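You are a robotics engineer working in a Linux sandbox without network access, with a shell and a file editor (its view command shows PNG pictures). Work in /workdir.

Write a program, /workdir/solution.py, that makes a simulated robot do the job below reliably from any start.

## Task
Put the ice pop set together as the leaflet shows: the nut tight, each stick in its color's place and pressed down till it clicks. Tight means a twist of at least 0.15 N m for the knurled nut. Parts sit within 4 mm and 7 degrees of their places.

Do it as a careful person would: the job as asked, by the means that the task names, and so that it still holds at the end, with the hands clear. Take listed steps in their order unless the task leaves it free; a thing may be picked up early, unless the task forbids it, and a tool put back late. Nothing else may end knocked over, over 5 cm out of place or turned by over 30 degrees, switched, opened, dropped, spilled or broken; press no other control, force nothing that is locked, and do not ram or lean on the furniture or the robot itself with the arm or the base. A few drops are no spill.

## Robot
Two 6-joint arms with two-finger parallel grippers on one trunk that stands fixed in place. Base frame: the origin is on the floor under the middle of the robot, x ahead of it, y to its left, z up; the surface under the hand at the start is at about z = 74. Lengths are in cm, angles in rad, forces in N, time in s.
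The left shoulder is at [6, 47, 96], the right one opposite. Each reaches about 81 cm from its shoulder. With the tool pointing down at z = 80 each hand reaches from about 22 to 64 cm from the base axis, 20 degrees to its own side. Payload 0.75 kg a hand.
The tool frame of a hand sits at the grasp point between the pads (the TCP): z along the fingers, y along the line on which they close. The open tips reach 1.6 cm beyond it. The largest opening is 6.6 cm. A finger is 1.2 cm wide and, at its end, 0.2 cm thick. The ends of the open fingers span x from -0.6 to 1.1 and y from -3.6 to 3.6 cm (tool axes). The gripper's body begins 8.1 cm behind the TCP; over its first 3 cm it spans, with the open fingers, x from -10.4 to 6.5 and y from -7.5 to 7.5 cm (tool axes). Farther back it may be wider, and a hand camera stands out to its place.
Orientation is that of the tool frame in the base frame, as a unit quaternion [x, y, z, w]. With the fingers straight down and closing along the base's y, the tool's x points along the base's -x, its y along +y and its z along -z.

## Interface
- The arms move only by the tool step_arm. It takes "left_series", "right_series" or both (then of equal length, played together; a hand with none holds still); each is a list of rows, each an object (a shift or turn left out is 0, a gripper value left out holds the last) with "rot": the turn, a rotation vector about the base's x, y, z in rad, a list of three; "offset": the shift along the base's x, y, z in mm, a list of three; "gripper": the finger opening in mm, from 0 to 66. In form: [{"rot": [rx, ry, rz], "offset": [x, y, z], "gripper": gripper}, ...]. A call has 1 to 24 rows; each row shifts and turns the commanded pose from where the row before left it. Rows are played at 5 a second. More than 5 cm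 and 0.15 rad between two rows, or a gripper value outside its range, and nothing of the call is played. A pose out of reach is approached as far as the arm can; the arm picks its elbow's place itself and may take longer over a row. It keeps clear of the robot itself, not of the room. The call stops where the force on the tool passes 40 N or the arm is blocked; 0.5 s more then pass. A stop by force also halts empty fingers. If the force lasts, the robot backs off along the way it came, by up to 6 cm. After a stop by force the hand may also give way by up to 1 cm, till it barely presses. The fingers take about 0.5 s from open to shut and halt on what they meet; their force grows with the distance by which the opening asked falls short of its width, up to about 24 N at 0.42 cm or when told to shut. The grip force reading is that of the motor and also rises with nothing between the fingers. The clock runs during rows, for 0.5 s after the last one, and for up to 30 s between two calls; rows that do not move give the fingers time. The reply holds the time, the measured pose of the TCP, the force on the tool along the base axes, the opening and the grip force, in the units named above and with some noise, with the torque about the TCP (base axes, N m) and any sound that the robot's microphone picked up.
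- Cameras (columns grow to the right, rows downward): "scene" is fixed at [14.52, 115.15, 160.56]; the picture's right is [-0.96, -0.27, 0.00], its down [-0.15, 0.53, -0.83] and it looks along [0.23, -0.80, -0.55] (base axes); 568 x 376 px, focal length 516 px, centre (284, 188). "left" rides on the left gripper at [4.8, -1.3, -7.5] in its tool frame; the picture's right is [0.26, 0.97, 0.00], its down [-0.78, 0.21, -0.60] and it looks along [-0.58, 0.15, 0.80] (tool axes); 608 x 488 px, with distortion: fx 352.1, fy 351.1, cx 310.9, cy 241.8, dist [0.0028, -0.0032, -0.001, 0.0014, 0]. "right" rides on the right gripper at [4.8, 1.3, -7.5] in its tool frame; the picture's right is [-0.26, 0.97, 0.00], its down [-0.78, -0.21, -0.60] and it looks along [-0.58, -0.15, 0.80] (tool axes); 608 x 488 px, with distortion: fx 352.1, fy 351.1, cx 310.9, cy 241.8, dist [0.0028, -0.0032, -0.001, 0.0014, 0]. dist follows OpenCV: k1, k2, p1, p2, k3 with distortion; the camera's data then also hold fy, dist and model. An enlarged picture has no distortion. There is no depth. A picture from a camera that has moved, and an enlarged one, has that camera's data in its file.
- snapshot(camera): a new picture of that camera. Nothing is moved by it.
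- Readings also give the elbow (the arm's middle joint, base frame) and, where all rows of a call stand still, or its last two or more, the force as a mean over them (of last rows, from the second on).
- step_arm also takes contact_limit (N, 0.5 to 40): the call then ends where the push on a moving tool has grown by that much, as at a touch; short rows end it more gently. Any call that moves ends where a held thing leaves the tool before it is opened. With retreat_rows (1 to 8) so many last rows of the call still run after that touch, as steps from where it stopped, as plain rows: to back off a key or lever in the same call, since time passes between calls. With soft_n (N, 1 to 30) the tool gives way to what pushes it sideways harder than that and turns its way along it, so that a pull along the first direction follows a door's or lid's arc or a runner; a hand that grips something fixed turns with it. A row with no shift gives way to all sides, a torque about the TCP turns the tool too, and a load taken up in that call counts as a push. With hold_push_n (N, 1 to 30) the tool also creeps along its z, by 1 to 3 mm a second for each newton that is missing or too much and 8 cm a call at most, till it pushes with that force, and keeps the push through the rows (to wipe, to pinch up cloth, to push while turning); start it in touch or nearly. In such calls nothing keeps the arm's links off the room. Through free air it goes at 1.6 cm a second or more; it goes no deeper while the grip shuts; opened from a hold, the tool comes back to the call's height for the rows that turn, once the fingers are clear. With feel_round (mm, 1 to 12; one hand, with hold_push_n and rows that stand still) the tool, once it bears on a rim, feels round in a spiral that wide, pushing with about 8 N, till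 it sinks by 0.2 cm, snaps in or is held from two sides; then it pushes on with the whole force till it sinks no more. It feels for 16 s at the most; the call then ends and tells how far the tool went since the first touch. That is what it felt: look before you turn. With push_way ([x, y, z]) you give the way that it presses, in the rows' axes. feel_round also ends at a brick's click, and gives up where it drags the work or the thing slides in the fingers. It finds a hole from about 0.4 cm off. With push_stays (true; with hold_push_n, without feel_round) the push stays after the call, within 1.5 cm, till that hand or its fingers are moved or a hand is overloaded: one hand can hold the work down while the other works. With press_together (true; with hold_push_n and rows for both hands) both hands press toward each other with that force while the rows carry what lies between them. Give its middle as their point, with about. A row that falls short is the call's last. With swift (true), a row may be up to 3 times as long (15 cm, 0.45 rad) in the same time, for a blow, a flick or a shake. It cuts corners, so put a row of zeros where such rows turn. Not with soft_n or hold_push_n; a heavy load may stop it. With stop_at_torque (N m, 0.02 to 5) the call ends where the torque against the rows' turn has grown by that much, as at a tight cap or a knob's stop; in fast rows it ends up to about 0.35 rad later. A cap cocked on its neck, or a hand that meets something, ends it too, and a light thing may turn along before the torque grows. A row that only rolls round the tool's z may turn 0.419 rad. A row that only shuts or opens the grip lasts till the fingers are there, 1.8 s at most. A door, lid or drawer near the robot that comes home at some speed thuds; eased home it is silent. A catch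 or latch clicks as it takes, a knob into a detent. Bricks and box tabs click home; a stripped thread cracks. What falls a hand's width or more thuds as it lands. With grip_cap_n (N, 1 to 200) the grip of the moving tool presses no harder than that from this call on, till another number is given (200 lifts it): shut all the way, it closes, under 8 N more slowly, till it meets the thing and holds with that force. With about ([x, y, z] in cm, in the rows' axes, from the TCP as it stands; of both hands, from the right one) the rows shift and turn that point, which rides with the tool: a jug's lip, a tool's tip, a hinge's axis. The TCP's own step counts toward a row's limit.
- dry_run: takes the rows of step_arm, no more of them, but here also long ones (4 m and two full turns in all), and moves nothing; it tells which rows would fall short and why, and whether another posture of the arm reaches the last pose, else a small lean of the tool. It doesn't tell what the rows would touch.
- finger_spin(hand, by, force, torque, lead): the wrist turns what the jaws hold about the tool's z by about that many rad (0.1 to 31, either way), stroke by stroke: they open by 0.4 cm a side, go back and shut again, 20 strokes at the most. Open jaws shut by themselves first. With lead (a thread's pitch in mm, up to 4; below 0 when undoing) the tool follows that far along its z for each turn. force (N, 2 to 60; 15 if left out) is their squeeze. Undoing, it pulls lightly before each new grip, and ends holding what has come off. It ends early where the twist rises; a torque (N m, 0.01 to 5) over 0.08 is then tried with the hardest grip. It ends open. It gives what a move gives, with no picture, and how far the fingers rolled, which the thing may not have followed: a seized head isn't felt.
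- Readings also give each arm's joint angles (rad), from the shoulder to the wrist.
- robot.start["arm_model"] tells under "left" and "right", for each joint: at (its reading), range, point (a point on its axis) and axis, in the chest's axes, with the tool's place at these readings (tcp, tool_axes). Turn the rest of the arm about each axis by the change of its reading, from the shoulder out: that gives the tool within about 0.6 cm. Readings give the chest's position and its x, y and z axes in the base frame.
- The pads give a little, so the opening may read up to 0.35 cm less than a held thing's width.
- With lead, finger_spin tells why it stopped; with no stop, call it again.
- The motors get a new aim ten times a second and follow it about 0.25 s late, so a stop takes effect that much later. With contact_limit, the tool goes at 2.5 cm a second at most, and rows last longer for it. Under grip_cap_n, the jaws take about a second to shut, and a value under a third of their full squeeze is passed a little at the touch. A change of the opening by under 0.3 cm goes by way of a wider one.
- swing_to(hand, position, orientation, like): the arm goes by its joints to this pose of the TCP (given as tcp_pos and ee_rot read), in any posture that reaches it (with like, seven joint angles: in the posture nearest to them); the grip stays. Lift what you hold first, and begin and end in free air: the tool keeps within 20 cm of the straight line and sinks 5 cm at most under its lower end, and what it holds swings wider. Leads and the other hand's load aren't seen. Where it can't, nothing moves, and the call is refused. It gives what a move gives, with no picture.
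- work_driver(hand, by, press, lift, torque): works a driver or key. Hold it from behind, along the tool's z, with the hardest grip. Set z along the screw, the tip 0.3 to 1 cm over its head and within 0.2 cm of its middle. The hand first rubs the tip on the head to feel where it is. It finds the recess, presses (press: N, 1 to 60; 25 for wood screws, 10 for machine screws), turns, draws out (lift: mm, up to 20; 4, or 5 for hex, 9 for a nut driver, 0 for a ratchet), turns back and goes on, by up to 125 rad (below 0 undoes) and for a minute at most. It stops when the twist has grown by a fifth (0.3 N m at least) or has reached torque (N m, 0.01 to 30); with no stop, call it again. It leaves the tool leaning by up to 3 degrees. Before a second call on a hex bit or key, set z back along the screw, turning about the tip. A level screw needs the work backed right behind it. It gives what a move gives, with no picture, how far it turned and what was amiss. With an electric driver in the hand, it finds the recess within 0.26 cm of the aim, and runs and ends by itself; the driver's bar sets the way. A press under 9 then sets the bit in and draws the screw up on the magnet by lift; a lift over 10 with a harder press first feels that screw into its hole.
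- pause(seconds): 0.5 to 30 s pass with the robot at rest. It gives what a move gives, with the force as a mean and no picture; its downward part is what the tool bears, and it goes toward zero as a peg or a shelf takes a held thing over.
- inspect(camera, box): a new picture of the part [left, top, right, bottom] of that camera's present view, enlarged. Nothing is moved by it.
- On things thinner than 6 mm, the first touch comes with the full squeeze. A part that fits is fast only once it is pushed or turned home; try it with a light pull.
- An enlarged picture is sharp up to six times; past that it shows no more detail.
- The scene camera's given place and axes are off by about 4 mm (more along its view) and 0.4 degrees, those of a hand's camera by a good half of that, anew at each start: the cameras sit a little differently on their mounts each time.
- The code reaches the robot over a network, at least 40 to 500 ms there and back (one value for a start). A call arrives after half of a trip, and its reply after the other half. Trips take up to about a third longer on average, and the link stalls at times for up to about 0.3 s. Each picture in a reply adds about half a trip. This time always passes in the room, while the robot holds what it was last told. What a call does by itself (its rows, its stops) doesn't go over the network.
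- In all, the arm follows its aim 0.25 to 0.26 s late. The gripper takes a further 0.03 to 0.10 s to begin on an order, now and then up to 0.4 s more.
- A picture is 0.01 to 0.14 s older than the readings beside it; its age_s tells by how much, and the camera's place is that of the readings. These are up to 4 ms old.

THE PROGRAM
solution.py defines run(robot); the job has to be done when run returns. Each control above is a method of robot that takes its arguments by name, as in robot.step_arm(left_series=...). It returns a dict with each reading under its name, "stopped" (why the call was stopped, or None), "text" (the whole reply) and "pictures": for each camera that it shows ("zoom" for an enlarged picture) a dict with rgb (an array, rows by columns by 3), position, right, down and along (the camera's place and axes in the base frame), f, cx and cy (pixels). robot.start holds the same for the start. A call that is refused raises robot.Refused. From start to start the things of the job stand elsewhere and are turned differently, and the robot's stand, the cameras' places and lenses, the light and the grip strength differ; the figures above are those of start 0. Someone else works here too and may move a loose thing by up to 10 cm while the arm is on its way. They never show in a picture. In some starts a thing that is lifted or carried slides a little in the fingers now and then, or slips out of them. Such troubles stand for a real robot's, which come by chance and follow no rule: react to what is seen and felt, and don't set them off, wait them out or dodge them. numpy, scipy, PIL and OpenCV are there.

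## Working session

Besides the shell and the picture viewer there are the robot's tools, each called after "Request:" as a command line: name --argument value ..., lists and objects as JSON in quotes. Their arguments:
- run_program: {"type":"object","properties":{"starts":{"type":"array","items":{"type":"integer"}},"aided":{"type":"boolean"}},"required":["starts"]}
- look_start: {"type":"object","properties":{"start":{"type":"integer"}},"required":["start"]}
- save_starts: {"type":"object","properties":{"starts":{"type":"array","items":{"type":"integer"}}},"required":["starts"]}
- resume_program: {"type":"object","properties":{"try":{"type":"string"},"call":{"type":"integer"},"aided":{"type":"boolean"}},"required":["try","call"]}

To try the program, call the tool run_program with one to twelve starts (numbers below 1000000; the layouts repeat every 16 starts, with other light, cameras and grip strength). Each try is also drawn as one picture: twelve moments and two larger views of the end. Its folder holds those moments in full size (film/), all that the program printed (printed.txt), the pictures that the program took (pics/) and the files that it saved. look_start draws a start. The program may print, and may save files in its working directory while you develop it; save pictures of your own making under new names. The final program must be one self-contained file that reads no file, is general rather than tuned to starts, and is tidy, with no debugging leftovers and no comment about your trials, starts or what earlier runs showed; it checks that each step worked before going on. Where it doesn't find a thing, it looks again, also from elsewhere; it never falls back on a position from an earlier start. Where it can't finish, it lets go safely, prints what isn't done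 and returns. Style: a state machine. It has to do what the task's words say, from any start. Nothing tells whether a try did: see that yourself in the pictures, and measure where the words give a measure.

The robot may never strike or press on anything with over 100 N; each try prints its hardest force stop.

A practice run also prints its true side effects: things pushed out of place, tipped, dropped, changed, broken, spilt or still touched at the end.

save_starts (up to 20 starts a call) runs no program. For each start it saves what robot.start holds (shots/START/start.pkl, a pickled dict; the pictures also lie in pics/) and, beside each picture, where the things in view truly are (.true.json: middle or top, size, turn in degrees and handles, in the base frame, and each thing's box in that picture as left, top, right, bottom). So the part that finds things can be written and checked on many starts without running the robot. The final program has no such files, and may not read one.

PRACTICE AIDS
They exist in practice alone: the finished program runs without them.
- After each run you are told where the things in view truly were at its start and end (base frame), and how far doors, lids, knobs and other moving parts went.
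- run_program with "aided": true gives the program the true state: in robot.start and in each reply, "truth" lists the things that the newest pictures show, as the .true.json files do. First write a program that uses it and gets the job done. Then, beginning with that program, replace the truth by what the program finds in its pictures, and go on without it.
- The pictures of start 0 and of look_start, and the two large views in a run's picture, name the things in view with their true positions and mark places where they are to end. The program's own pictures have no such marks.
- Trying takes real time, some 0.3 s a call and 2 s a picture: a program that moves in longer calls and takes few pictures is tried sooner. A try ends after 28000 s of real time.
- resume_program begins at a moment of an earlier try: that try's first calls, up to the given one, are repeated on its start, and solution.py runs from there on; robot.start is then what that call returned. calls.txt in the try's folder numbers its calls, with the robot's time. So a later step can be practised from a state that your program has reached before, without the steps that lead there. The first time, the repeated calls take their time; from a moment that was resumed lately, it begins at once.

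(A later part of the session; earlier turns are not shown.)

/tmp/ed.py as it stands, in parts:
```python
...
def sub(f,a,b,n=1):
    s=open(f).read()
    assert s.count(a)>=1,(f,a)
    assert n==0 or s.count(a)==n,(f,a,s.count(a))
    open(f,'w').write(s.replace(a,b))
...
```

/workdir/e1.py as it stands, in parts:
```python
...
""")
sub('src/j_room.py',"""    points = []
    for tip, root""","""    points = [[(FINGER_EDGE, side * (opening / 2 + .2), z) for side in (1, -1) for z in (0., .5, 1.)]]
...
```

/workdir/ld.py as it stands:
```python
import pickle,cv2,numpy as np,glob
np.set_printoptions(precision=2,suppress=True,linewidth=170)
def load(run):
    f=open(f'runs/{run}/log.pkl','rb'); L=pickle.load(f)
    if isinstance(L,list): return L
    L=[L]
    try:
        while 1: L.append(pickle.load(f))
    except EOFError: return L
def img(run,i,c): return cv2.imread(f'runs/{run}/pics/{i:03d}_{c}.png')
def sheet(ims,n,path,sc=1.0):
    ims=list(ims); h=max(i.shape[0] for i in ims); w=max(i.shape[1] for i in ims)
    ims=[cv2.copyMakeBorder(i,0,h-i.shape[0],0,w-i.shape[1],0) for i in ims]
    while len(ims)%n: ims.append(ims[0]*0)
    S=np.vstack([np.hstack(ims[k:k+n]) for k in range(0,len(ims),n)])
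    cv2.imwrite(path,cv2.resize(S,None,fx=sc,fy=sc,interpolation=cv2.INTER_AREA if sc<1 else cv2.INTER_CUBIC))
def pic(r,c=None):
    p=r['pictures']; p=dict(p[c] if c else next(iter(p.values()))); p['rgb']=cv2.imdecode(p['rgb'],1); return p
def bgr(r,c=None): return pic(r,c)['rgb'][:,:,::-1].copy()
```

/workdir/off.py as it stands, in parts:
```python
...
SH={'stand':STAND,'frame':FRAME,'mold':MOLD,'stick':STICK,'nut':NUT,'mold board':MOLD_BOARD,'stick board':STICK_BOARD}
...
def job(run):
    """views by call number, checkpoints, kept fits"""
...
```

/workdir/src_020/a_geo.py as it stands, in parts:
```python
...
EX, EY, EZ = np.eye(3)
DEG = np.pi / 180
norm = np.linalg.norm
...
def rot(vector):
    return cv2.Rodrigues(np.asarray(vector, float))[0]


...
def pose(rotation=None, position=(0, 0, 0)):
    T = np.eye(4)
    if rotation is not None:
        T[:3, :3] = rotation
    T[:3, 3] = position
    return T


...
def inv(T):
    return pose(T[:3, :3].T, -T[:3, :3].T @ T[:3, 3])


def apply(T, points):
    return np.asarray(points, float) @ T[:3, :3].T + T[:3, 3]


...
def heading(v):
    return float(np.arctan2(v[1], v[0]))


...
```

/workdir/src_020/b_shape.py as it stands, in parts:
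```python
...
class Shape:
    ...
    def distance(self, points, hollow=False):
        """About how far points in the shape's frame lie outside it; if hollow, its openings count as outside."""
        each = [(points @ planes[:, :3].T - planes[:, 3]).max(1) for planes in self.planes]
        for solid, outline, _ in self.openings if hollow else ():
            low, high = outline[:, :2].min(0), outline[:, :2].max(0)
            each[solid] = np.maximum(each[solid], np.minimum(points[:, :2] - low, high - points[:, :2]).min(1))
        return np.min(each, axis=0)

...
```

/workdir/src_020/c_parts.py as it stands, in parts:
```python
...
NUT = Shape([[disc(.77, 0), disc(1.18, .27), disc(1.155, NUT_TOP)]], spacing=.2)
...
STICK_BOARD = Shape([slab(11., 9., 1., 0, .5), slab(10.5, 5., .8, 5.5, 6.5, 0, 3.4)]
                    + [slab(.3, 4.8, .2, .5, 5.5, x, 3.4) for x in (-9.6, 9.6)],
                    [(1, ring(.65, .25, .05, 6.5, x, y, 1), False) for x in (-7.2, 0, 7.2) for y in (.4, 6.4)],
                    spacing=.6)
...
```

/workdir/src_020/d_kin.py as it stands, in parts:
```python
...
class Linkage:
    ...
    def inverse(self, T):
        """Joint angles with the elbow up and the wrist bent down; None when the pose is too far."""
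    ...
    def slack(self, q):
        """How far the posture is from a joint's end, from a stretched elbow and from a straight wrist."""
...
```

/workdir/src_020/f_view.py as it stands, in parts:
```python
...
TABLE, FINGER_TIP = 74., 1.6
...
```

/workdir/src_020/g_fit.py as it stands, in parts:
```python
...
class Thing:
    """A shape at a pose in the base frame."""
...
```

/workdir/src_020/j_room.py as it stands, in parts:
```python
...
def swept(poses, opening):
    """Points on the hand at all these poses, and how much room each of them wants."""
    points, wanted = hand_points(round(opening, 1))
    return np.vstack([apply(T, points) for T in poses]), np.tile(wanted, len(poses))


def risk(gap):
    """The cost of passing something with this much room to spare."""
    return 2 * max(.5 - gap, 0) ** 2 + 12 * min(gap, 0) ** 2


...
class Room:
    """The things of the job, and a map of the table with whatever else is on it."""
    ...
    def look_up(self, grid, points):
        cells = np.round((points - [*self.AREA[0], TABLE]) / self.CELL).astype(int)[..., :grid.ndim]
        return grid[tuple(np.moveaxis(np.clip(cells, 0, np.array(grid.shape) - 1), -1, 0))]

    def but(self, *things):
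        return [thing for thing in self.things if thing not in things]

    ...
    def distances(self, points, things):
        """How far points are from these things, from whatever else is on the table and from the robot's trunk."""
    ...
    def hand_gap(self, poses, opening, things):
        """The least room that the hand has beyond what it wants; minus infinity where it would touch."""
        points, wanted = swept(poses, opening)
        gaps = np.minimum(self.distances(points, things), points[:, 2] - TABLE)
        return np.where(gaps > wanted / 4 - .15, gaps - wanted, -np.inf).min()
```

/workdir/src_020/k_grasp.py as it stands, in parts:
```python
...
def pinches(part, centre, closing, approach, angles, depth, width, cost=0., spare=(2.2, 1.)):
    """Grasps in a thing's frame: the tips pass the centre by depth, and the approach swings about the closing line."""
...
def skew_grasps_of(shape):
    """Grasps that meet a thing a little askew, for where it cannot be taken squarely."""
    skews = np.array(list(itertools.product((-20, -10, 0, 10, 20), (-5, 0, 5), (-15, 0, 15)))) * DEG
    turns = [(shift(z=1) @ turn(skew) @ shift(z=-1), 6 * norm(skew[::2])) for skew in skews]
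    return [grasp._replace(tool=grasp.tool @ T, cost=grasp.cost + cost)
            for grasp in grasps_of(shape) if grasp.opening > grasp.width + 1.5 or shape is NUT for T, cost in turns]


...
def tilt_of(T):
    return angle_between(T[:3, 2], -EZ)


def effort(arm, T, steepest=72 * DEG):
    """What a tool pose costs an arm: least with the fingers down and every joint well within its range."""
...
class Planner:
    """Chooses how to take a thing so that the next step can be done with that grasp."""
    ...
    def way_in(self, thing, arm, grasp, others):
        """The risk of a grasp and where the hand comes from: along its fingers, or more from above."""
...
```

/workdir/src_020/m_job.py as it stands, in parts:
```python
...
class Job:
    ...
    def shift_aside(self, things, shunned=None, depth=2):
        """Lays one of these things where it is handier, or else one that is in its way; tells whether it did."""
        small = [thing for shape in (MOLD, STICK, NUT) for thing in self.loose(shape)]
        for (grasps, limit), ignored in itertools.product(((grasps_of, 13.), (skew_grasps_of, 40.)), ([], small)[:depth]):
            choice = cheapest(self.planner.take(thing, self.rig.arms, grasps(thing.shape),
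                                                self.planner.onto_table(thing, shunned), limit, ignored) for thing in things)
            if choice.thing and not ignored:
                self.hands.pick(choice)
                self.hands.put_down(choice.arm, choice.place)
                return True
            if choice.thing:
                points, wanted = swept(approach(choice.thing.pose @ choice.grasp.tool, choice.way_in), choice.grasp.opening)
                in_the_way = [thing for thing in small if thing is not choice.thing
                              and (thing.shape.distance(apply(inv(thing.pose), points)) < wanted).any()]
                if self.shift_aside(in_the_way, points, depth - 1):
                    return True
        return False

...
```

View /workdir/v/a.png

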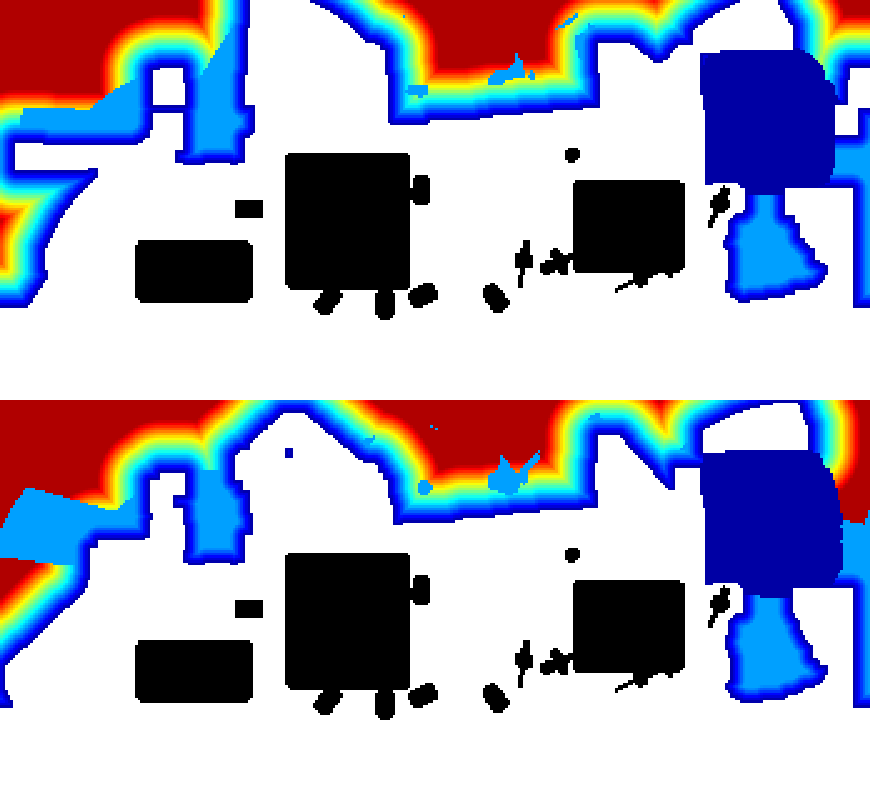

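```bash
cd /workdir && export OMP_NUM_THREADS=1 && cat > t43.py <<'EOF'
from off import *
run=sys.argv[1]; 
g,V,P,K=job(run)
p=P[int(sys.argv[2])]
R=Room.__new__(Room); R.__dict__.update(p['room']); R.things=[Thing(SH[n],T,col) for n,T,col in p['things']]
nut=[t for t in R.things if t.shape is NUT][0]
arm=g.right
for t in R.things:
    if norm(t.middle-nut.middle)<25: print(t.name,t.colour,t.middle,t.pose[:3,2],heading(t.pose[:,0])/DEG)
around = [rot(EZ * angle * DEG) @ EX for angle in range(0, 180, 5)]
for tilt in (10,15,20,25,30,40,50,60,70):
    rows=[]
    for y in around:
        for gr in pinches('side', EZ, y, -EZ, [tilt,-tilt], .5, 2.3, 0,[1.]):
            T=nut.pose@gr.tool; e=effort(arm,T)
            if e<99:
                pts,w=swept([T],gr.opening)
                ds=[((t.shape.distance(apply(inv(t.pose),pts),hollow=True)-w),t) for t in R.but(nut)]
                d,t=min(ds,key=lambda x:x[0].min())
                db=[x for x,t in ds if t.shape is STICK_BOARD][0]
                rows.append((round(db.min(),2),pts[db.argmin()],round(d.min(),2),t.name,pts[d.argmin()],round(e,2),round(heading(T[:,2])/DEG),round((R.look_up(R.gaps,pts)-w).min(),1)))
    print(tilt,len(rows))
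    for r in sorted(rows,key=lambda r:-r[0])[:2]: print('  ',*r)
EOF
python t43.py 020_start18 131
```

```text
stick board None [ 48.53 -21.82  77.21] [ 0.01 -0.    1.  ] -90.1116543487586
stick blue [41.   -0.93 76.69] [ 0.89 -0.13 -0.43] 172.69960245890354
stick pink [ 42.31 -17.7   76.26] [ 0.22  0.93 -0.28] 167.18830209206828
stick purple [41.64 -8.77 75.72] [-0.41  0.87 -0.28] -155.11886954621508
nut None [ 62.83 -10.66  74.71] [0. 0. 1.] 0.8370001135007212
10 0
15 0
20 0
25 14
   -1.04 [ 55.4  -14.04  79.94] -1.04 stick board [ 55.4  -14.04  79.94] 1.2 41 6.6
   -1.22 [ 52.22 -18.14  80.29] -1.22 stick board [ 52.22 -18.14  80.29] 1.83 46 6.6
30 26
   -1.05 [ 55.65 -18.79  80.42] -1.05 stick board [ 55.65 -18.79  80.42] 1.25 61 5.9
   -1.05 [ 56.39 -19.38  80.42] -1.05 stick board [ 56.39 -19.38  80.42] 3.25 66 5.4
40 34
   -1.14 [ 53.7  -11.59  80.36] -1.14 stick board [ 53.7  -11.59  80.36] 0.72 6 7.9
   -1.14 [ 56.69 -12.4   79.83] -1.14 stick board [ 56.69 -12.4   79.83] 0.59 16 7.6
50 32
   -1.21 [ 53.74 -11.59  80.32] -1.21 stick board [ 53.74 -11.59  80.32] 1.0 6 7.9
   -1.21 [ 52.74 -16.83  80.32] -1.21 stick board [ 52.74 -16.83  80.32] 1.25 71 5.8
60 26
   -1.4 [ 55.94 -17.65  79.98] -1.4 stick board [ 55.94 -17.65  79.98] 1.52 6 7.9
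   -1.47 [ 54.59 -11.86  79.92] -1.47 stick board [ 54.59 -11.86  79.92] 3.69 -9 7.6
70 16
   -1.47 [ 50.2  -12.25  74.94] -1.47 stick board [ 50.2  -12.25  74.94] 4.65 -4 7.9
   -1.47 [ 53.58 -13.3   80.06] -1.47 stick board [ 53.58 -13.3   80.06] 2.51 1 8.1
```

```bash
cd /workdir && export OMP_NUM_THREADS=1 && cat > t43.py <<'EOF'
from off import *
run=sys.argv[1]; 
g,V,P,K=job(run)
p=P[int(sys.argv[2])]
R=Room.__new__(Room); R.__dict__.update(p['room']); R.things=[Thing(SH[n],T,col) for n,T,col in p['things']]
nut=[t for t in R.things if t.shape is NUT][0]
arm=g.right; pl=Planner(g,R)
rows=[]
for gr in skew_grasps_of(NUT):
    T=nut.pose@gr.tool
    if T[2,2]>0: continue
    e=effort(arm,T)
    if e<99:
        gap=R.hand_gap([T],gr.opening,R.but(nut))
        if gap>-9:
            rows.append((round(gr.cost+e+risk(gap),1),round(gr.cost,1),round(e,1),round(gap,2),'tilt',round(tilt_of(T)/DEG),'bear',round(heading(T[:,2])/DEG),'slope',round(np.arcsin(T[2,1])/DEG),gr.opening,'way',pl.way_in(nut,arm,gr,R.but(nut)),[round(arm.link.slack(arm.link.inverse(pose(None,w)@T)),3) for w in (0*EZ,-T[:3,2]*5,EZ*3.5,EZ*5)]))
print(len(rows))
for r in sorted(rows,key=lambda r:r[0])[:25]: print(*r)
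EOF
python t43.py 020_start18 131; sed -n 1,61p src/d_kin.py
```

```text
0
# ---------------------------------------------------------------- kinematics

JOINTS = [0, 1, 3, 4, 5, 6]


def from_quaternion(q):
    q = unit(q)
    return rot(unit(q[:3]) * 2 * np.arctan2(norm(q[:3]), q[3]))


class Linkage:
    """One arm's geometry. Joint angles count as on the right arm; the left arm's readings are mirrored."""

    def __init__(self, start, side):
        model = start['arm_model'][side]
        self.signs = np.ones(6) if side == 'right' else np.array([-1., 1, 1, -1, 1, -1])
        shoulder, elbow, wrist = np.array(model['point'])[[1, 3, 5]]
        self.shoulder, self.foot = shoulder + start['chest position'], np.eye(3)
        self.upper, self.fore = norm(elbow - shoulder), norm(wrist - elbow)
        self.hand = norm(model['tcp'] - wrist)
        ahead = rot(EZ * self.signs[0] * model['at'][0])[:, 0]
        self.crook = np.arctan2((elbow - shoulder) @ ahead, (elbow - shoulder)[2]) - model['at'][1]
        self.low, self.high = np.array(model['range'])[JOINTS].T

    def chain(self, q):
        """The tool's pose, the joints' axes and a point on each axis."""
        base = self.foot @ rot(EZ * q[0])
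        elbow = self.shoulder + base @ rot(EY * (q[1] + self.crook)) @ EZ * self.upper
        fore = base @ rot(EY * (q[1] + q[2]))
        wrist = elbow + fore[:, 2] * self.fore
        rolled = fore @ rot(EZ * q[3])
        tool = rolled @ rot(EY * q[4]) @ rot(EZ * q[5])
        axes = np.array([base[:, 2], base[:, 1], base[:, 1], fore[:, 2], rolled[:, 1], tool[:, 2]])
        points = np.array([self.shoulder, self.shoulder, elbow, wrist, wrist, wrist])
        return pose(tool, wrist + tool[:, 2] * self.hand), axes, points

    def forward(self, q):
        return self.chain(q)[0]

    def inverse(self, T):
        """Joint angles with the elbow up and the wrist bent down; None when the pose is too far."""
        reach = (T[:3, 3] - T[:3, 2] * self.hand - self.shoulder) @ self.foot
        cosine = (reach @ reach - self.upper ** 2 - self.fore ** 2) / (2 * self.upper * self.fore)
        if abs(cosine) > 1:
            return None
        bend = np.arccos(cosine)
        lean = (np.arctan2(norm(reach[:2]), reach[2])
                - np.arctan2(self.fore * np.sin(bend), self.upper + self.fore * cosine))
        waist = heading(reach)
        W = (self.foot @ rot(EZ * waist) @ rot(EY * (lean + bend))).T @ T[:3, :3]
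        return np.array([waist, lean - self.crook, bend + self.crook, np.arctan2(W[1, 2], W[0, 2]),
                         np.arccos(np.clip(W[2, 2], -1, 1)), np.arctan2(W[2, 1], -W[2, 0])])

    def slack(self, q):
        """How far the posture is from a joint's end, from a stretched elbow and from a straight wrist."""
        if q is None:
            return -1.
        return min((q - self.low).min(), (self.high - q).min(),
                   (q[2] - self.crook - .2) * .6, (q[4] - .08) / 2, 2.4 - abs(q[3]))
```

```bash
cd /workdir && export OMP_NUM_THREADS=1 && python t43.py 020_start18 380 | head -5; cat > t44.py <<'EOF'
from off import *
run=sys.argv[1]; 
g,V,P,K=job(run)
p=P[int(sys.argv[2])]
R=Room.__new__(Room); R.__dict__.update(p['room']); R.things=[Thing(SH[n],T,col) for n,T,col in p['things']]
nut=[t for t in R.things if t.shape is NUT][0]
arm=g.right; pl=Planner(g,R)
rows=[]
for tilt in range(15,75,5):
  for bear in range(-50,120,6):
    for spin in range(0,360,10):
        Rm=rot(EZ*bear*DEG)@rot(EY*(180-tilt)*DEG)@rot(EZ*spin*DEG)
        slope=abs(np.arcsin(Rm[2,1])/DEG)
        if slope>36: continue
        T=pose(Rm,apply(nut.pose,EZ*1.1)+Rm[:,2]*(.4-FINGER_TIP))
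        e=effort(arm,T)
        if e<99:
            pts,w=swept([T],3.3)
            d=np.minimum(R.distances(pts,R.but(nut)),pts[:,2]-TABLE)-w
            rows.append((slope,round(d.min(),2),pts[d.argmin()]@Rm-T[:3,3]@Rm,'tilt',tilt,'bear',bear,'spin',spin,'e',round(e,1)))
for lim in (3,8,13,18,23,28,36):
    print(lim)
    for r in sorted([r for r in rows if r[0]<lim],key=lambda r:-r[1])[:2]: print('  ',*r)
EOF
python t44.py 020_start18 131
```

```text
1
16.7 3.9 1.5 -0.81 tilt 25 bear 45 slope -19 3.3 way (np.float64(11.285522369417622), array([-1.48, -1.47,  4.54])) [np.float64(0.048), np.float64(0.238), np.float64(0.107), np.float64(0.128)]
3
   0.0 -1.02 [ 4.95  0.   -6.8 ] tilt 25 bear 40 spin 0 e 0.9
   2.965389486886612e-15 -1.05 [-9.27 -2.4  -9.2 ] tilt 25 bear 22 spin 180 e 1.3
8
   6.4086463098135384 -0.96 [ 2.15  5.67 -6.72] tilt 40 bear 76 spin 10 e 3.6
   4.208542519129427 -1.0 [ 6.4  0.  -6.8] tilt 25 bear 34 spin 350 e 0.8
13
   8.310871731316881 -0.87 [ 1.91  5.11 -5.5 ] tilt 25 bear 52 spin 340 e 2.6
   12.199081690448807 -0.93 [ 6.4  2.3 -6.8] tilt 25 bear 52 spin 30 e 2.6
18
   8.310871731316881 -0.87 [ 1.91  5.11 -5.5 ] tilt 25 bear 52 spin 340 e 2.6
   12.199081690448807 -0.93 [ 6.4  2.3 -6.8] tilt 25 bear 52 spin 30 e 2.6
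23
   8.310871731316881 -0.87 [ 1.91  5.11 -5.5 ] tilt 25 bear 52 spin 340 e 2.6
   12.199081690448807 -0.93 [ 6.4  2.3 -6.8] tilt 25 bear 52 spin 30 e 2.6
28
   8.310871731316881 -0.87 [ 1.91  5.11 -5.5 ] tilt 25 bear 52 spin 340 e 2.6
   12.199081690448807 -0.93 [ 6.4  2.3 -6.8] tilt 25 bear 52 spin 30 e 2.6
36
   32.614607148306575 -0.76 [ 4.95 -2.3  -6.8 ] tilt 35 bear 70 spin 70 e 1.7
   8.310871731316881 -0.87 [ 1.91  5.11 -5.5 ] tilt 25 bear 52 spin 340 e 2.6
```

Request:
save_starts --starts '[2,34,50,66,82,98]'

```text
shots/2: start.pkl, pics/000_scene.true.json, pics/000_right.true.json, pics/000_left.true.json
shots/34: start.pkl, pics/000_scene.true.json, pics/000_right.true.json, pics/000_left.true.json
shots/50: start.pkl, pics/000_scene.true.json, pics/000_right.true.json, pics/000_left.true.json
shots/66: start.pkl, pics/000_scene.true.json, pics/000_right.true.json, pics/000_left.true.json
shots/82: start.pkl, pics/000_scene.true.json, pics/000_right.true.json, pics/000_left.true.json
shots/98: start.pkl, pics/000_scene.true.json, pics/000_right.true.json, pics/000_left.true.json
```

```bash
cd /workdir && grep -H "seize nut" runs/*_start2/trace.txt runs/*_start4/trace.txt runs/*_start20/trace.txt runs/*_start14/trace.txt | cut -c1-170
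```

```text
runs/016_start2/trace.txt:[217] seize nut [ 62.81 -10.62  74.88] right side 2.30 tilt 23.12 then 23.12 cost 24.40 [0.  0.  3.5]
runs/016_start2/trace.txt:[237] seize nut [44.11  6.7  74.82] left top 2.30 tilt 0.00 then 0.15 cost 0.10 [0.  0.  3.5]
runs/016_start4/trace.txt:[387] seize nut [ 76.27 -30.44  74.79] right side 2.30 tilt 45.00 then 45.00 cost 9.20 [0.  0.  3.5]
runs/016_start4/trace.txt:[406] seize nut [31.85  8.04 74.83] left top 2.30 tilt 0.00 then 0.14 cost 0.08 [0.  0.  3.5]
runs/020_start20/trace.txt:[156] seize nut [ 76.2  -30.57  74.72] right side 2.30 tilt 45.00 then 45.00 cost 8.65 [0.  0.  3.5]
runs/020_start20/trace.txt:[180] seize nut [35.11 14.06 74.79] left top 2.30 tilt 0.00 then 0.00 cost 0.08 [0.  0.  3.5]
runs/019_start14/trace.txt:[165] seize nut [ 74.45 -26.77  74.7 ] right side 2.30 tilt 45.00 then 45.00 cost 6.70 [0.  0.  3.5]
runs/019_start14/trace.txt:[350] seize nut [ 74.71 -25.17  74.81] right side 2.30 tilt 49.61 then 42.41 cost 32.22 [0.  0.  3.5]
runs/019_start14/trace.txt:[469] seize nut [ 75.08 -25.42  74.81] right side 2.30 tilt 51.44 then 35.96 cost 20.39 [0.  0.  3.5]
runs/019_start14/trace.txt:[492] seize nut [38.25  0.84 75.15] left side 2.30 tilt 42.49 then 45.00 cost 6.80 [0.  0.  3.5]
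runs/019_start14/trace.txt:[523] seize nut [45.9  81.52 74.79] left top 2.30 tilt 0.00 then 0.00 cost 0.14 [0.  0.  3.5]
```

```bash
cd /workdir && python - <<'EOF'
import json,glob,pickle
for s in (2,34,50,66,82,98):
    out={}
    for f in glob.glob(f'shots/{s}/pics/*.true.json'):
        d=json.load(open(f))
        for t in (d if isinstance(d,list) else d.get('things',d)):
            if 'nut' in t['name'] or 'stick dr' in t['name']: out[t['name']]=t.get('centre')
    st=pickle.load(open(f'shots/{s}/start.pkl','rb'))
    print(s,out,st['chest position'],st['arm_model']['right']['point'][1])
EOF
```

```text
2 {'knurled nut': [62.9, -10.8, 74.8]} [-0.01, 0.01, 96.0] [6.0, -47.0, 0.0]
34 {'knurled nut': [62.9, -10.8, 74.8]} [-0.0, -0.0, 96.0] [6.0, -47.0, 0.0]
50 {'knurled nut': [62.9, -10.8, 74.8]} [-0.01, -0.0, 96.0] [6.0, -47.0, 0.0]
66 {'knurled nut': [62.9, -10.8, 74.8], 'stick drying board': [48.6, -22.0, 77.2]} [-0.01, -0.02, 95.99] [6.0, -47.0, 0.0]
82 {'knurled nut': [62.9, -10.8, 74.8], 'stick drying board': [48.6, -22.0, 77.2]} [0.01, -0.01, 96.01] [6.0, -47.0, 0.0]
98 {'knurled nut': [62.9, -10.8, 74.8]} [0.01, -0.02, 96.01] [6.0, -47.0, 0.0]
```

```bash
cd /workdir && export OMP_NUM_THREADS=1 && python - <<'EOF'
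from ed import *
sub('src/j_room.py','''        """The least room that the hand has beyond what it wants; minus infinity where it would touch."""
        points, wanted = swept(poses, opening)
        gaps = np.minimum(self.distances(points, things), points[:, 2] - TABLE)
        return np.where(gaps > wanted / 4 - .15, gaps - wanted, -np.inf).min()''','''        """The least room that the hand has beyond what it wants; a graze counts for more, and a clash rules the poses out."""
        points, wanted = swept(poses, opening)
        gaps = np.minimum(self.distances(points, things), points[:, 2] - TABLE)
        graze = np.maximum(wanted / 4 - .15 - gaps, 0)
        return np.where(gaps > -.13, gaps - wanted - 2 * graze, -np.inf).min()''')
sub('src/m_job.py','(skew_grasps_of, 40.)','(skew_grasps_of, 50.)')
EOF
for c in 131 216 298; do python t43.py 020_start18 $c | cut -c1-130 | head -7; done
```

```text
26
18.0 4.1 1.0 -0.87 tilt 27 bear 52 slope 14 4.5 way (np.float64(20.590357791292902), array([0., 0., 5.])) [np.float64(0.059), np.f
18.3 4.4 1.0 -0.87 tilt 27 bear 52 slope 14 3.3 way (np.float64(20.590357791292902), array([0., 0., 5.])) [np.float64(0.059), np.f
25.9 3.4 2.8 -1.1 tilt 35 bear 72 slope 0 4.5 way (inf, None) [np.float64(0.027), np.float64(0.207), np.float64(0.094), np.float64
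26.0 2.8 1.1 -1.17 tilt 27 bear 53 slope -9 3.3 way (inf, None) [np.float64(0.059), np.float64(0.245), np.float64(0.119), np.float
27.0 3.7 2.8 -1.13 tilt 35 bear 72 slope 0 3.3 way (np.float64(20.48729729842482), array([-0.87, -2.74,  4.09])) [np.float64(0.027
29.3 3.4 2.7 -1.2 tilt 23 bear 40 slope -14 4.5 way (np.float64(23.133651536422253), array([-1.51, -1.26,  4.6 ])) [np.float64(0.0
28
17.3 4.1 1.1 -0.84 tilt 27 bear 53 slope 14 4.5 way (np.float64(21.105145267840737), array([0., 0., 5.])) [np.float64(0.056), np.f
17.6 4.4 1.1 -0.84 tilt 27 bear 53 slope 14 3.3 way (np.float64(21.105145267840737), array([0., 0., 5.])) [np.float64(0.056), np.f
25.5 2.8 1.1 -1.16 tilt 27 bear 54 slope -9 3.3 way (inf, None) [np.float64(0.056), np.float64(0.242), np.float64(0.117), np.float
26.0 3.4 3.3 -1.09 tilt 35 bear 73 slope 0 4.5 way (np.float64(19.33507680009543), array([-0.84, -2.75,  4.09])) [np.float64(0.02)
27.5 3.7 3.3 -1.13 tilt 35 bear 73 slope 0 3.3 way (np.float64(20.529493187182744), array([-0.84, -2.75,  4.09])) [np.float64(0.02
29.0 1.6 1.0 -1.29 tilt 25 bear 30 slope -7 4.5 way (inf, None) [np.float64(0.06), np.float64(0.25), np.float64(0.122), np.float64
24
20.9 3.9 1.7 -0.96 tilt 25 bear 47 slope -19 3.3 way (np.float64(15.25300422347134), array([-1.44, -1.53,  4.54])) [np.float64(0.0
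24.1 4.4 2.7 -1.02 tilt 23 bear 36 slope -15 3.3 way (np.float64(16.967590786143052), array([-1.58, -1.17,  4.6 ])) [np.float64(0.
25.1 1.9 2.6 -1.13 tilt 25 bear 51 slope -7 3.3 way (inf, None) [np.float64(0.027), np.float64(0.22), np.float64(0.088), np.float6
25.7 2.8 2.9 -1.11 tilt 27 bear 59 slope -9 3.3 way (np.float64(20.444895781528704), array([0., 0., 5.])) [np.float64(0.024), np.f
26.2 4.1 2.7 -1.09 tilt 23 bear 36 slope -15 4.5 way (np.float64(19.365679077066165), array([-1.58, -1.17,  4.6 ])) [np.float64(0.
33.1 1.6 2.6 -1.35 tilt 25 bear 51 slope -7 4.5 way (inf, None) [np.float64(0.027), np.float64(0.22), np.float64(0.088), np.float6
```

```bash
cd /workdir && grep -h -E "stroke|locate frame|nut started" runs/020_start24/trace.txt | awk '/nut started/{f=1} f' | head -18 | cut -c1-150; echo; grep -h -E "stroke|locate frame|nut started" runs/020_start21/trace.txt | awk '/nut started/{f=1} f' | head -16 | cut -c1-150; grep -h "tighten" -A1 runs/020_*/trace.txt | grep -v STATE | cut -c1-220 | head -20
```

```text
[233] nut started [ 0.15 -0.02  0.4 ] [2.3, 0.8, 2.4] 0.03
[238] locate frame 0.77 79.95 [ 0.12 -0.05  0.27  0.07  0.06  0.01]
[245] stroke True 2.68 [ 0.03 -0.08  1.9 ] [-2.4, -3.5, 15.1] 0.02
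[249] locate frame 0.75 51.77 [ 0.12  0.02 -0.08 -0.01 -0.06 -0.  ]
[254] stroke True 2.69 [0.21 0.14 2.03] [-1.0, -0.7, -1.2] 0.06
[258] locate frame 0.10 56.82 [ 0.   -0.02  0.98  0.01  0.18 -0.  ]
[258] locate frame 0.79 59.71 [-0.32 -0.44 82.93 -0.06  0.04 -0.09]
[262] stroke True 2.66 [0.06 0.07 1.93] [-0.6, 0.3, 0.1] 0.04
[266] locate frame 0.78 58.09 [-0.08 -0.39  0.06  0.   -0.09 -0.04]
[270] stroke True 2.68 [0.11 0.29 2.04] [0.4, 1.1, -0.2] 0.02
[274] locate frame 0.79 58.88 [-0.09 -0.41  0.14 -0.07  0.03 -0.  ]
[277] stroke True 2.68 [0.13 0.34 2.13] [-1.7, -0.9, 0.0] 0.00
[281] locate frame 0.77 59.32 [-0.09 -0.42  0.8  -0.08 -0.05 -0.01]
[287] stroke True 2.69 [-0.06  0.06  1.86] [-1.0, 0.5, 0.3] -0.04
[291] locate frame 0.79 59.45 [-0.1  -0.45  1.17 -0.36 -0.26 -0.01]
[296] stroke False -1.06 [0.09 0.13 2.  ] [-1.0, -1.2, 0.3] -0.09
[299] locate frame 0.74 87.05 [ 0.18 -0.35  3.57  0.13  0.07 -0.  ]
[303] locate frame 0.72 78.49 [ 0.13 -0.44  0.01  0.04  0.02  0.01]

[231] nut started [0.06 0.09 0.56] [-3.2, -2.6, 7.3] 0.01
[236] locate frame 0.73 58.06 [-0.01 -0.15  0.06  0.    0.03  0.01]
[241] stroke True 2.67 [0.   0.03 1.76] [-3.0, -2.6, 14.7] 0.03
[245] locate frame 0.76 37.06 [-0.01  0.03  0.14  0.02  0.02 -0.02]
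[249] stroke True 2.68 [0.13 0.12 1.88] [-5.5, -2.6, 9.7] -0.02
[253] locate frame 0.75 40.64 [ 0.01  0.1  -0.38  0.04  0.06 -0.01]
[257] stroke True 2.69 [ 0.01 -0.02  1.89] [-6.8, -4.1, 12.1] 0.03
[261] locate frame 0.77 38.68 [-0.03  0.07 -0.03  0.03  0.02  0.  ]
[264] stroke True 2.69 [ 0.02 -0.01  1.86] [-4.6, -3.2, 9.8] 0.04
[268] locate frame 0.75 38.30 [-0.02  0.06 -0.02  0.02 -0.01 -0.01]
[271] stroke True 2.68 [-0.01  0.07  1.71] [-2.7, -2.6, 9.2] 0.03
[275] locate frame 0.75 36.79 [-0.03  0.05 -0.13  0.02  0.07  0.01]
[281] stroke True 2.69 [0.3  0.19 1.88] [-0.2, -1.7, 2.6] 0.12
[285] locate frame 0.76 38.98 [-0.    0.06 -1.01  0.13  0.16  0.  ]
[289] stroke False -2.62 [0.22 0.12 2.  ] [-0.8, -1.1, 1.4] -0.17
[292] locate frame 0.72 67.77 [ 0.05 -0.02 -0.61  0.25  0.08  0.04]
[381] tighten [0.   0.09 0.14 0.16 0.21 0.22 0.17 0.1  0.08 0.16 0.2  0.13 0.26 0.33 0.46] [-10.9, -4.1, 19.3]
--
[503] tighten [0.   0.02 0.   0.15 0.11 0.25 0.25 0.39 0.44] [-8.8, -5.6, 21.8]
--
[286] tighten [0.   0.07 0.15 0.18 0.18 0.24 0.17 0.23 0.23 0.27 0.28 0.31 0.35 0.33 0.38] [-4.1, -3.1, 22.7]
--
[305] tighten [0.   0.23 0.26 0.31 0.31 0.35 0.35] [-7.8, -5.1, 23.2]
--
[263] tighten [0.   0.05 0.27 0.29 0.31 0.36 0.38] [-4.8, -3.9, 18.8]
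--
[312] tighten [0.   0.32 0.32 0.35 0.32 0.37 0.35] [-1.7, -1.2, 14.7]
--
[269] tighten [0.   0.21 0.15 0.21 0.21 0.25 0.28 0.3  0.31 0.32 0.33 0.28 0.32 0.35 0.32 0.3  0.38 0.33] [-8.1, -5.8, 17.5]
--
[281] tighten [0.   0.16 0.21 0.18 0.16 0.23 0.23 0.24 0.29 0.26 0.34 0.35 0.39] [-12.3, -7.1, 17.8]
```

```bash
cd /workdir && grep -h -E "press|TROUBLE" runs/020_start20/trace.txt runs/020_start16/trace.txt runs/020_start28/trace.txt | cut -c1-170; grep -c "press" runs/020*/trace.txt
```

```text
[450] press True [0.11 0.03 0.07 0.15 0.06 0.02] [-1.1, 0.2, 16.3]
[483] press False [ 1.   -0.72 -0.06  0.35  0.4   0.48] [-1.3, -1.1, 18.9]
[484] press False [ 1.29 -0.92 -0.12  0.34  0.44  0.51] [-2.3, -1.3, 21.0]
[485] press False [ 1.33 -0.96 -0.07  0.25  0.42  0.33] [-4.4, -2.9, 18.4]
[486] press False [ 1.56 -1.22  0.1   0.3   0.46  0.33] [-5.6, -2.3, 22.2]
[496] press True [ 0.14 -0.87 -0.04  0.21  0.15  0.2 ] [-0.4, 0.4, 8.5]
[529] press True [ 0.33 -0.47  0.1   0.09  0.16 -0.04] [0.0, 0.0, 13.9]
[562] press True [ 0.45 -0.71 -0.34  0.13  0.1   0.08] [-3.0, -1.8, 15.1]
[599] press True [-0.26 -0.   -0.26  0.04 -0.07 -0.04] [-0.1, 1.3, 9.0]
[632] press False [ 0.29 -0.82 -0.61  0.28  0.05  0.3 ] [-2.9, -2.3, 16.4]
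[633] press False [ 0.36 -0.98 -0.73  0.31  0.06  0.25] [-6.8, -3.3, 24.4]
[634] press False [ 0.37 -1.23 -0.65  0.31  0.14  0.18] [-9.7, -3.4, 31.9]
[635] press False [ 0.68 -1.66 -0.6   0.36  0.16  0.22] [-10.4, -2.6, 30.9]
[636] TROUBLE stopped in row 1 (left hand): the force on the tool passed its limit at 40 N (the readings are from after the stop); the commanded pose is now the measured 
[768] press False [ 0.31 -0.88 -0.04  0.34 -0.    0.35] [-5.0, -2.6, 19.9]
[769] press False [ 0.38 -1.04 -0.2   0.34 -0.    0.25] [-6.8, -3.6, 26.7]
[770] press False [ 0.45 -1.2  -0.43  0.37  0.01  0.2 ] [-10.2, -3.6, 35.4]
[771] TROUBLE stopped in row 7 (left hand): the force on the tool passed its limit at 40 N (the readings are from after the stop); the commanded pose is now the measured 
[907] press False [ 0.07 -0.84 -0.32  0.22  0.08  0.3 ] [-4.7, -3.0, 19.9]
[908] press False [ 0.05 -0.78 -0.31  0.18  0.07  0.19] [-7.0, -2.0, 27.0]
[909] press False [ 0.4  -1.24 -0.12  0.27  0.16  0.13] [-7.2, -1.7, 26.8]
[910] press False [ 0.65 -1.5  -0.11  0.3   0.15  0.04] [-8.3, -2.7, 27.7]
[920] press True [ 0.09 -0.26  0.27  0.   -0.04  0.08] [-2.4, 0.5, 16.1]
[94] TROUBLE stopped in row 12 (left hand): the held thing left the tool; the commanded pose is now the measured one
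[536] press False [ 0.17 -0.65 -0.04  0.17  0.12  0.4 ] [-2.1, -1.7, 10.1]
[537] press True [ 0.25 -0.8  -0.16  0.17  0.12  0.15] [-1.3, -1.8, 11.1]
[564] press True [-0.05 -0.19  0.03 -0.03 -0.04 -0.01] [-1.2, -0.5, 16.4]
[601] press True [ 0.31 -0.2  -0.22  0.1   0.05  0.17] [-1.0, 0.2, 10.0]
[637] press True [ 0.37 -0.45 -0.27  0.28  0.01  0.2 ] [-3.1, -1.2, 16.9]
[692] press False [ 0.48 -0.43 -0.15  0.11  0.12  0.43] [-0.6, -1.8, 13.8]
[693] press True [ 0.43 -0.58 -0.12  0.16  0.09  0.29] [-2.8, -2.7, 9.7]
[729] TROUBLE stopped in row 22 (right hand): the held thing left the tool; the commanded pose is now the measured one
[859] press True [ 0.11 -0.31 -0.01 -0.07 -0.06  0.13] [-1.9, -0.7, 14.9]
[293] TROUBLE the mold is not where it was
[504] press True [ 0.41 -0.11 -0.18  0.11  0.02  0.1 ] [-0.1, -0.6, 11.3]
[543] press False [ 0.19 -0.06  0.41 -0.02  0.04  0.26] [0.9, -1.2, 7.0]
[544] press True [ 0.12  0.03  0.39 -0.1  -0.02 -0.11] [1.3, -1.2, 9.7]
[584] press True [ 0.02 -0.03 -0.1   0.01 -0.02  0.06] [0.0, 0.8, 9.8]
[616] press True [ 0.2  -0.39 -0.43  0.2   0.05  0.07] [-0.9, 0.1, 6.8]
[650] press True [ 0.32 -0.31  0.04  0.09  0.11  0.09] [-0.6, -1.6, 12.7]
[704] press True [ 0.28 -0.01 -0.15  0.01  0.04  0.07] [3.1, 1.0, 14.1]
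runs/020_start16/trace.txt:8
runs/020_start18/trace.txt:6
runs/020_start20/trace.txt:21
runs/020_start21/trace.txt:9
runs/020_start23/trace.txt:10
runs/020_start24/trace.txt:12
runs/020_start28/trace.txt:7
runs/020_start29/trace.txt:6
```

```bash
cd /workdir && export OMP_NUM_THREADS=1 && grep -n -B14 "TROUBLE" runs/020_start29/trace.txt | cut -c1-150 | head -40; grep -h "locate frame" runs/020_*/trace.txt runs/019_*/trace.txt | tr -d '[]' | awk '{d=sqrt($9*$9+$10*$10); b=($5<15)?"<15":($5<25)?"<25":($5<40)?"<40":">40"; n[b]++; if(d>.25)m[b]++; if(d>.45)k[b]++} END{for(b in n)print b,n[b],m[b],k[b]}'
```

```text
166-[384] STATE MOLDS clock 645.30 cpu 73.31 MB 446
167-[384] seize mold [59.6   9.89 78.41] left neck 2.50 tilt 19.95 then 20.00 cost 0.96 [0.  0.  3.5]
168-[386] locate mold 0.72 40.66 [-0.15  0.02 -0.24  0.03  0.02  0.  ]
169-[392] grip mold neck 2.50 2.47 [-0.68 -0.07  0.31  0.04 -0.18 -0.12]
170-[394] load mold 0.72 29.92 [ 0.44  0.68 -0.67  0.05 -0.05  0.05] 2.47
171-[397] load mold 0.67 30.04 [-0.19  0.02 -0.38  0.01  0.03 -0.02] 2.47
172-[397] locate frame 0.59 14.11 [ 0.02  0.07 -0.68  0.19  0.76  0.03]
173-[399] sink mold 4.50 [0.59 0.32 5.81]
174-[401] load mold 0.66 30.09 [-1.22  0.06  0.41  0.04  0.18  0.06] 2.48
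175-[401] locate frame 0.64 13.70 [-0.02 -0.01  0.57 -0.01  0.34  0.  ]
176-[403] sink mold 4.50 [0.47 0.56 5.77]
177-[405] load mold 0.67 30.55 [-0.28  0.39  0.29  0.    0.03 -0.03] 2.49
178-[405] locate frame 0.54 11.02 [ 0.   -0.03 -0.37 -0.01  0.33 -0.01]
179-[407] sink mold 4.50 [0.45 0.53 5.81]
180:[407] TROUBLE the mold does not go into its slot
<25 58 3 
>40 257 33 7
<40 58 1 
<15 55 4 1
```

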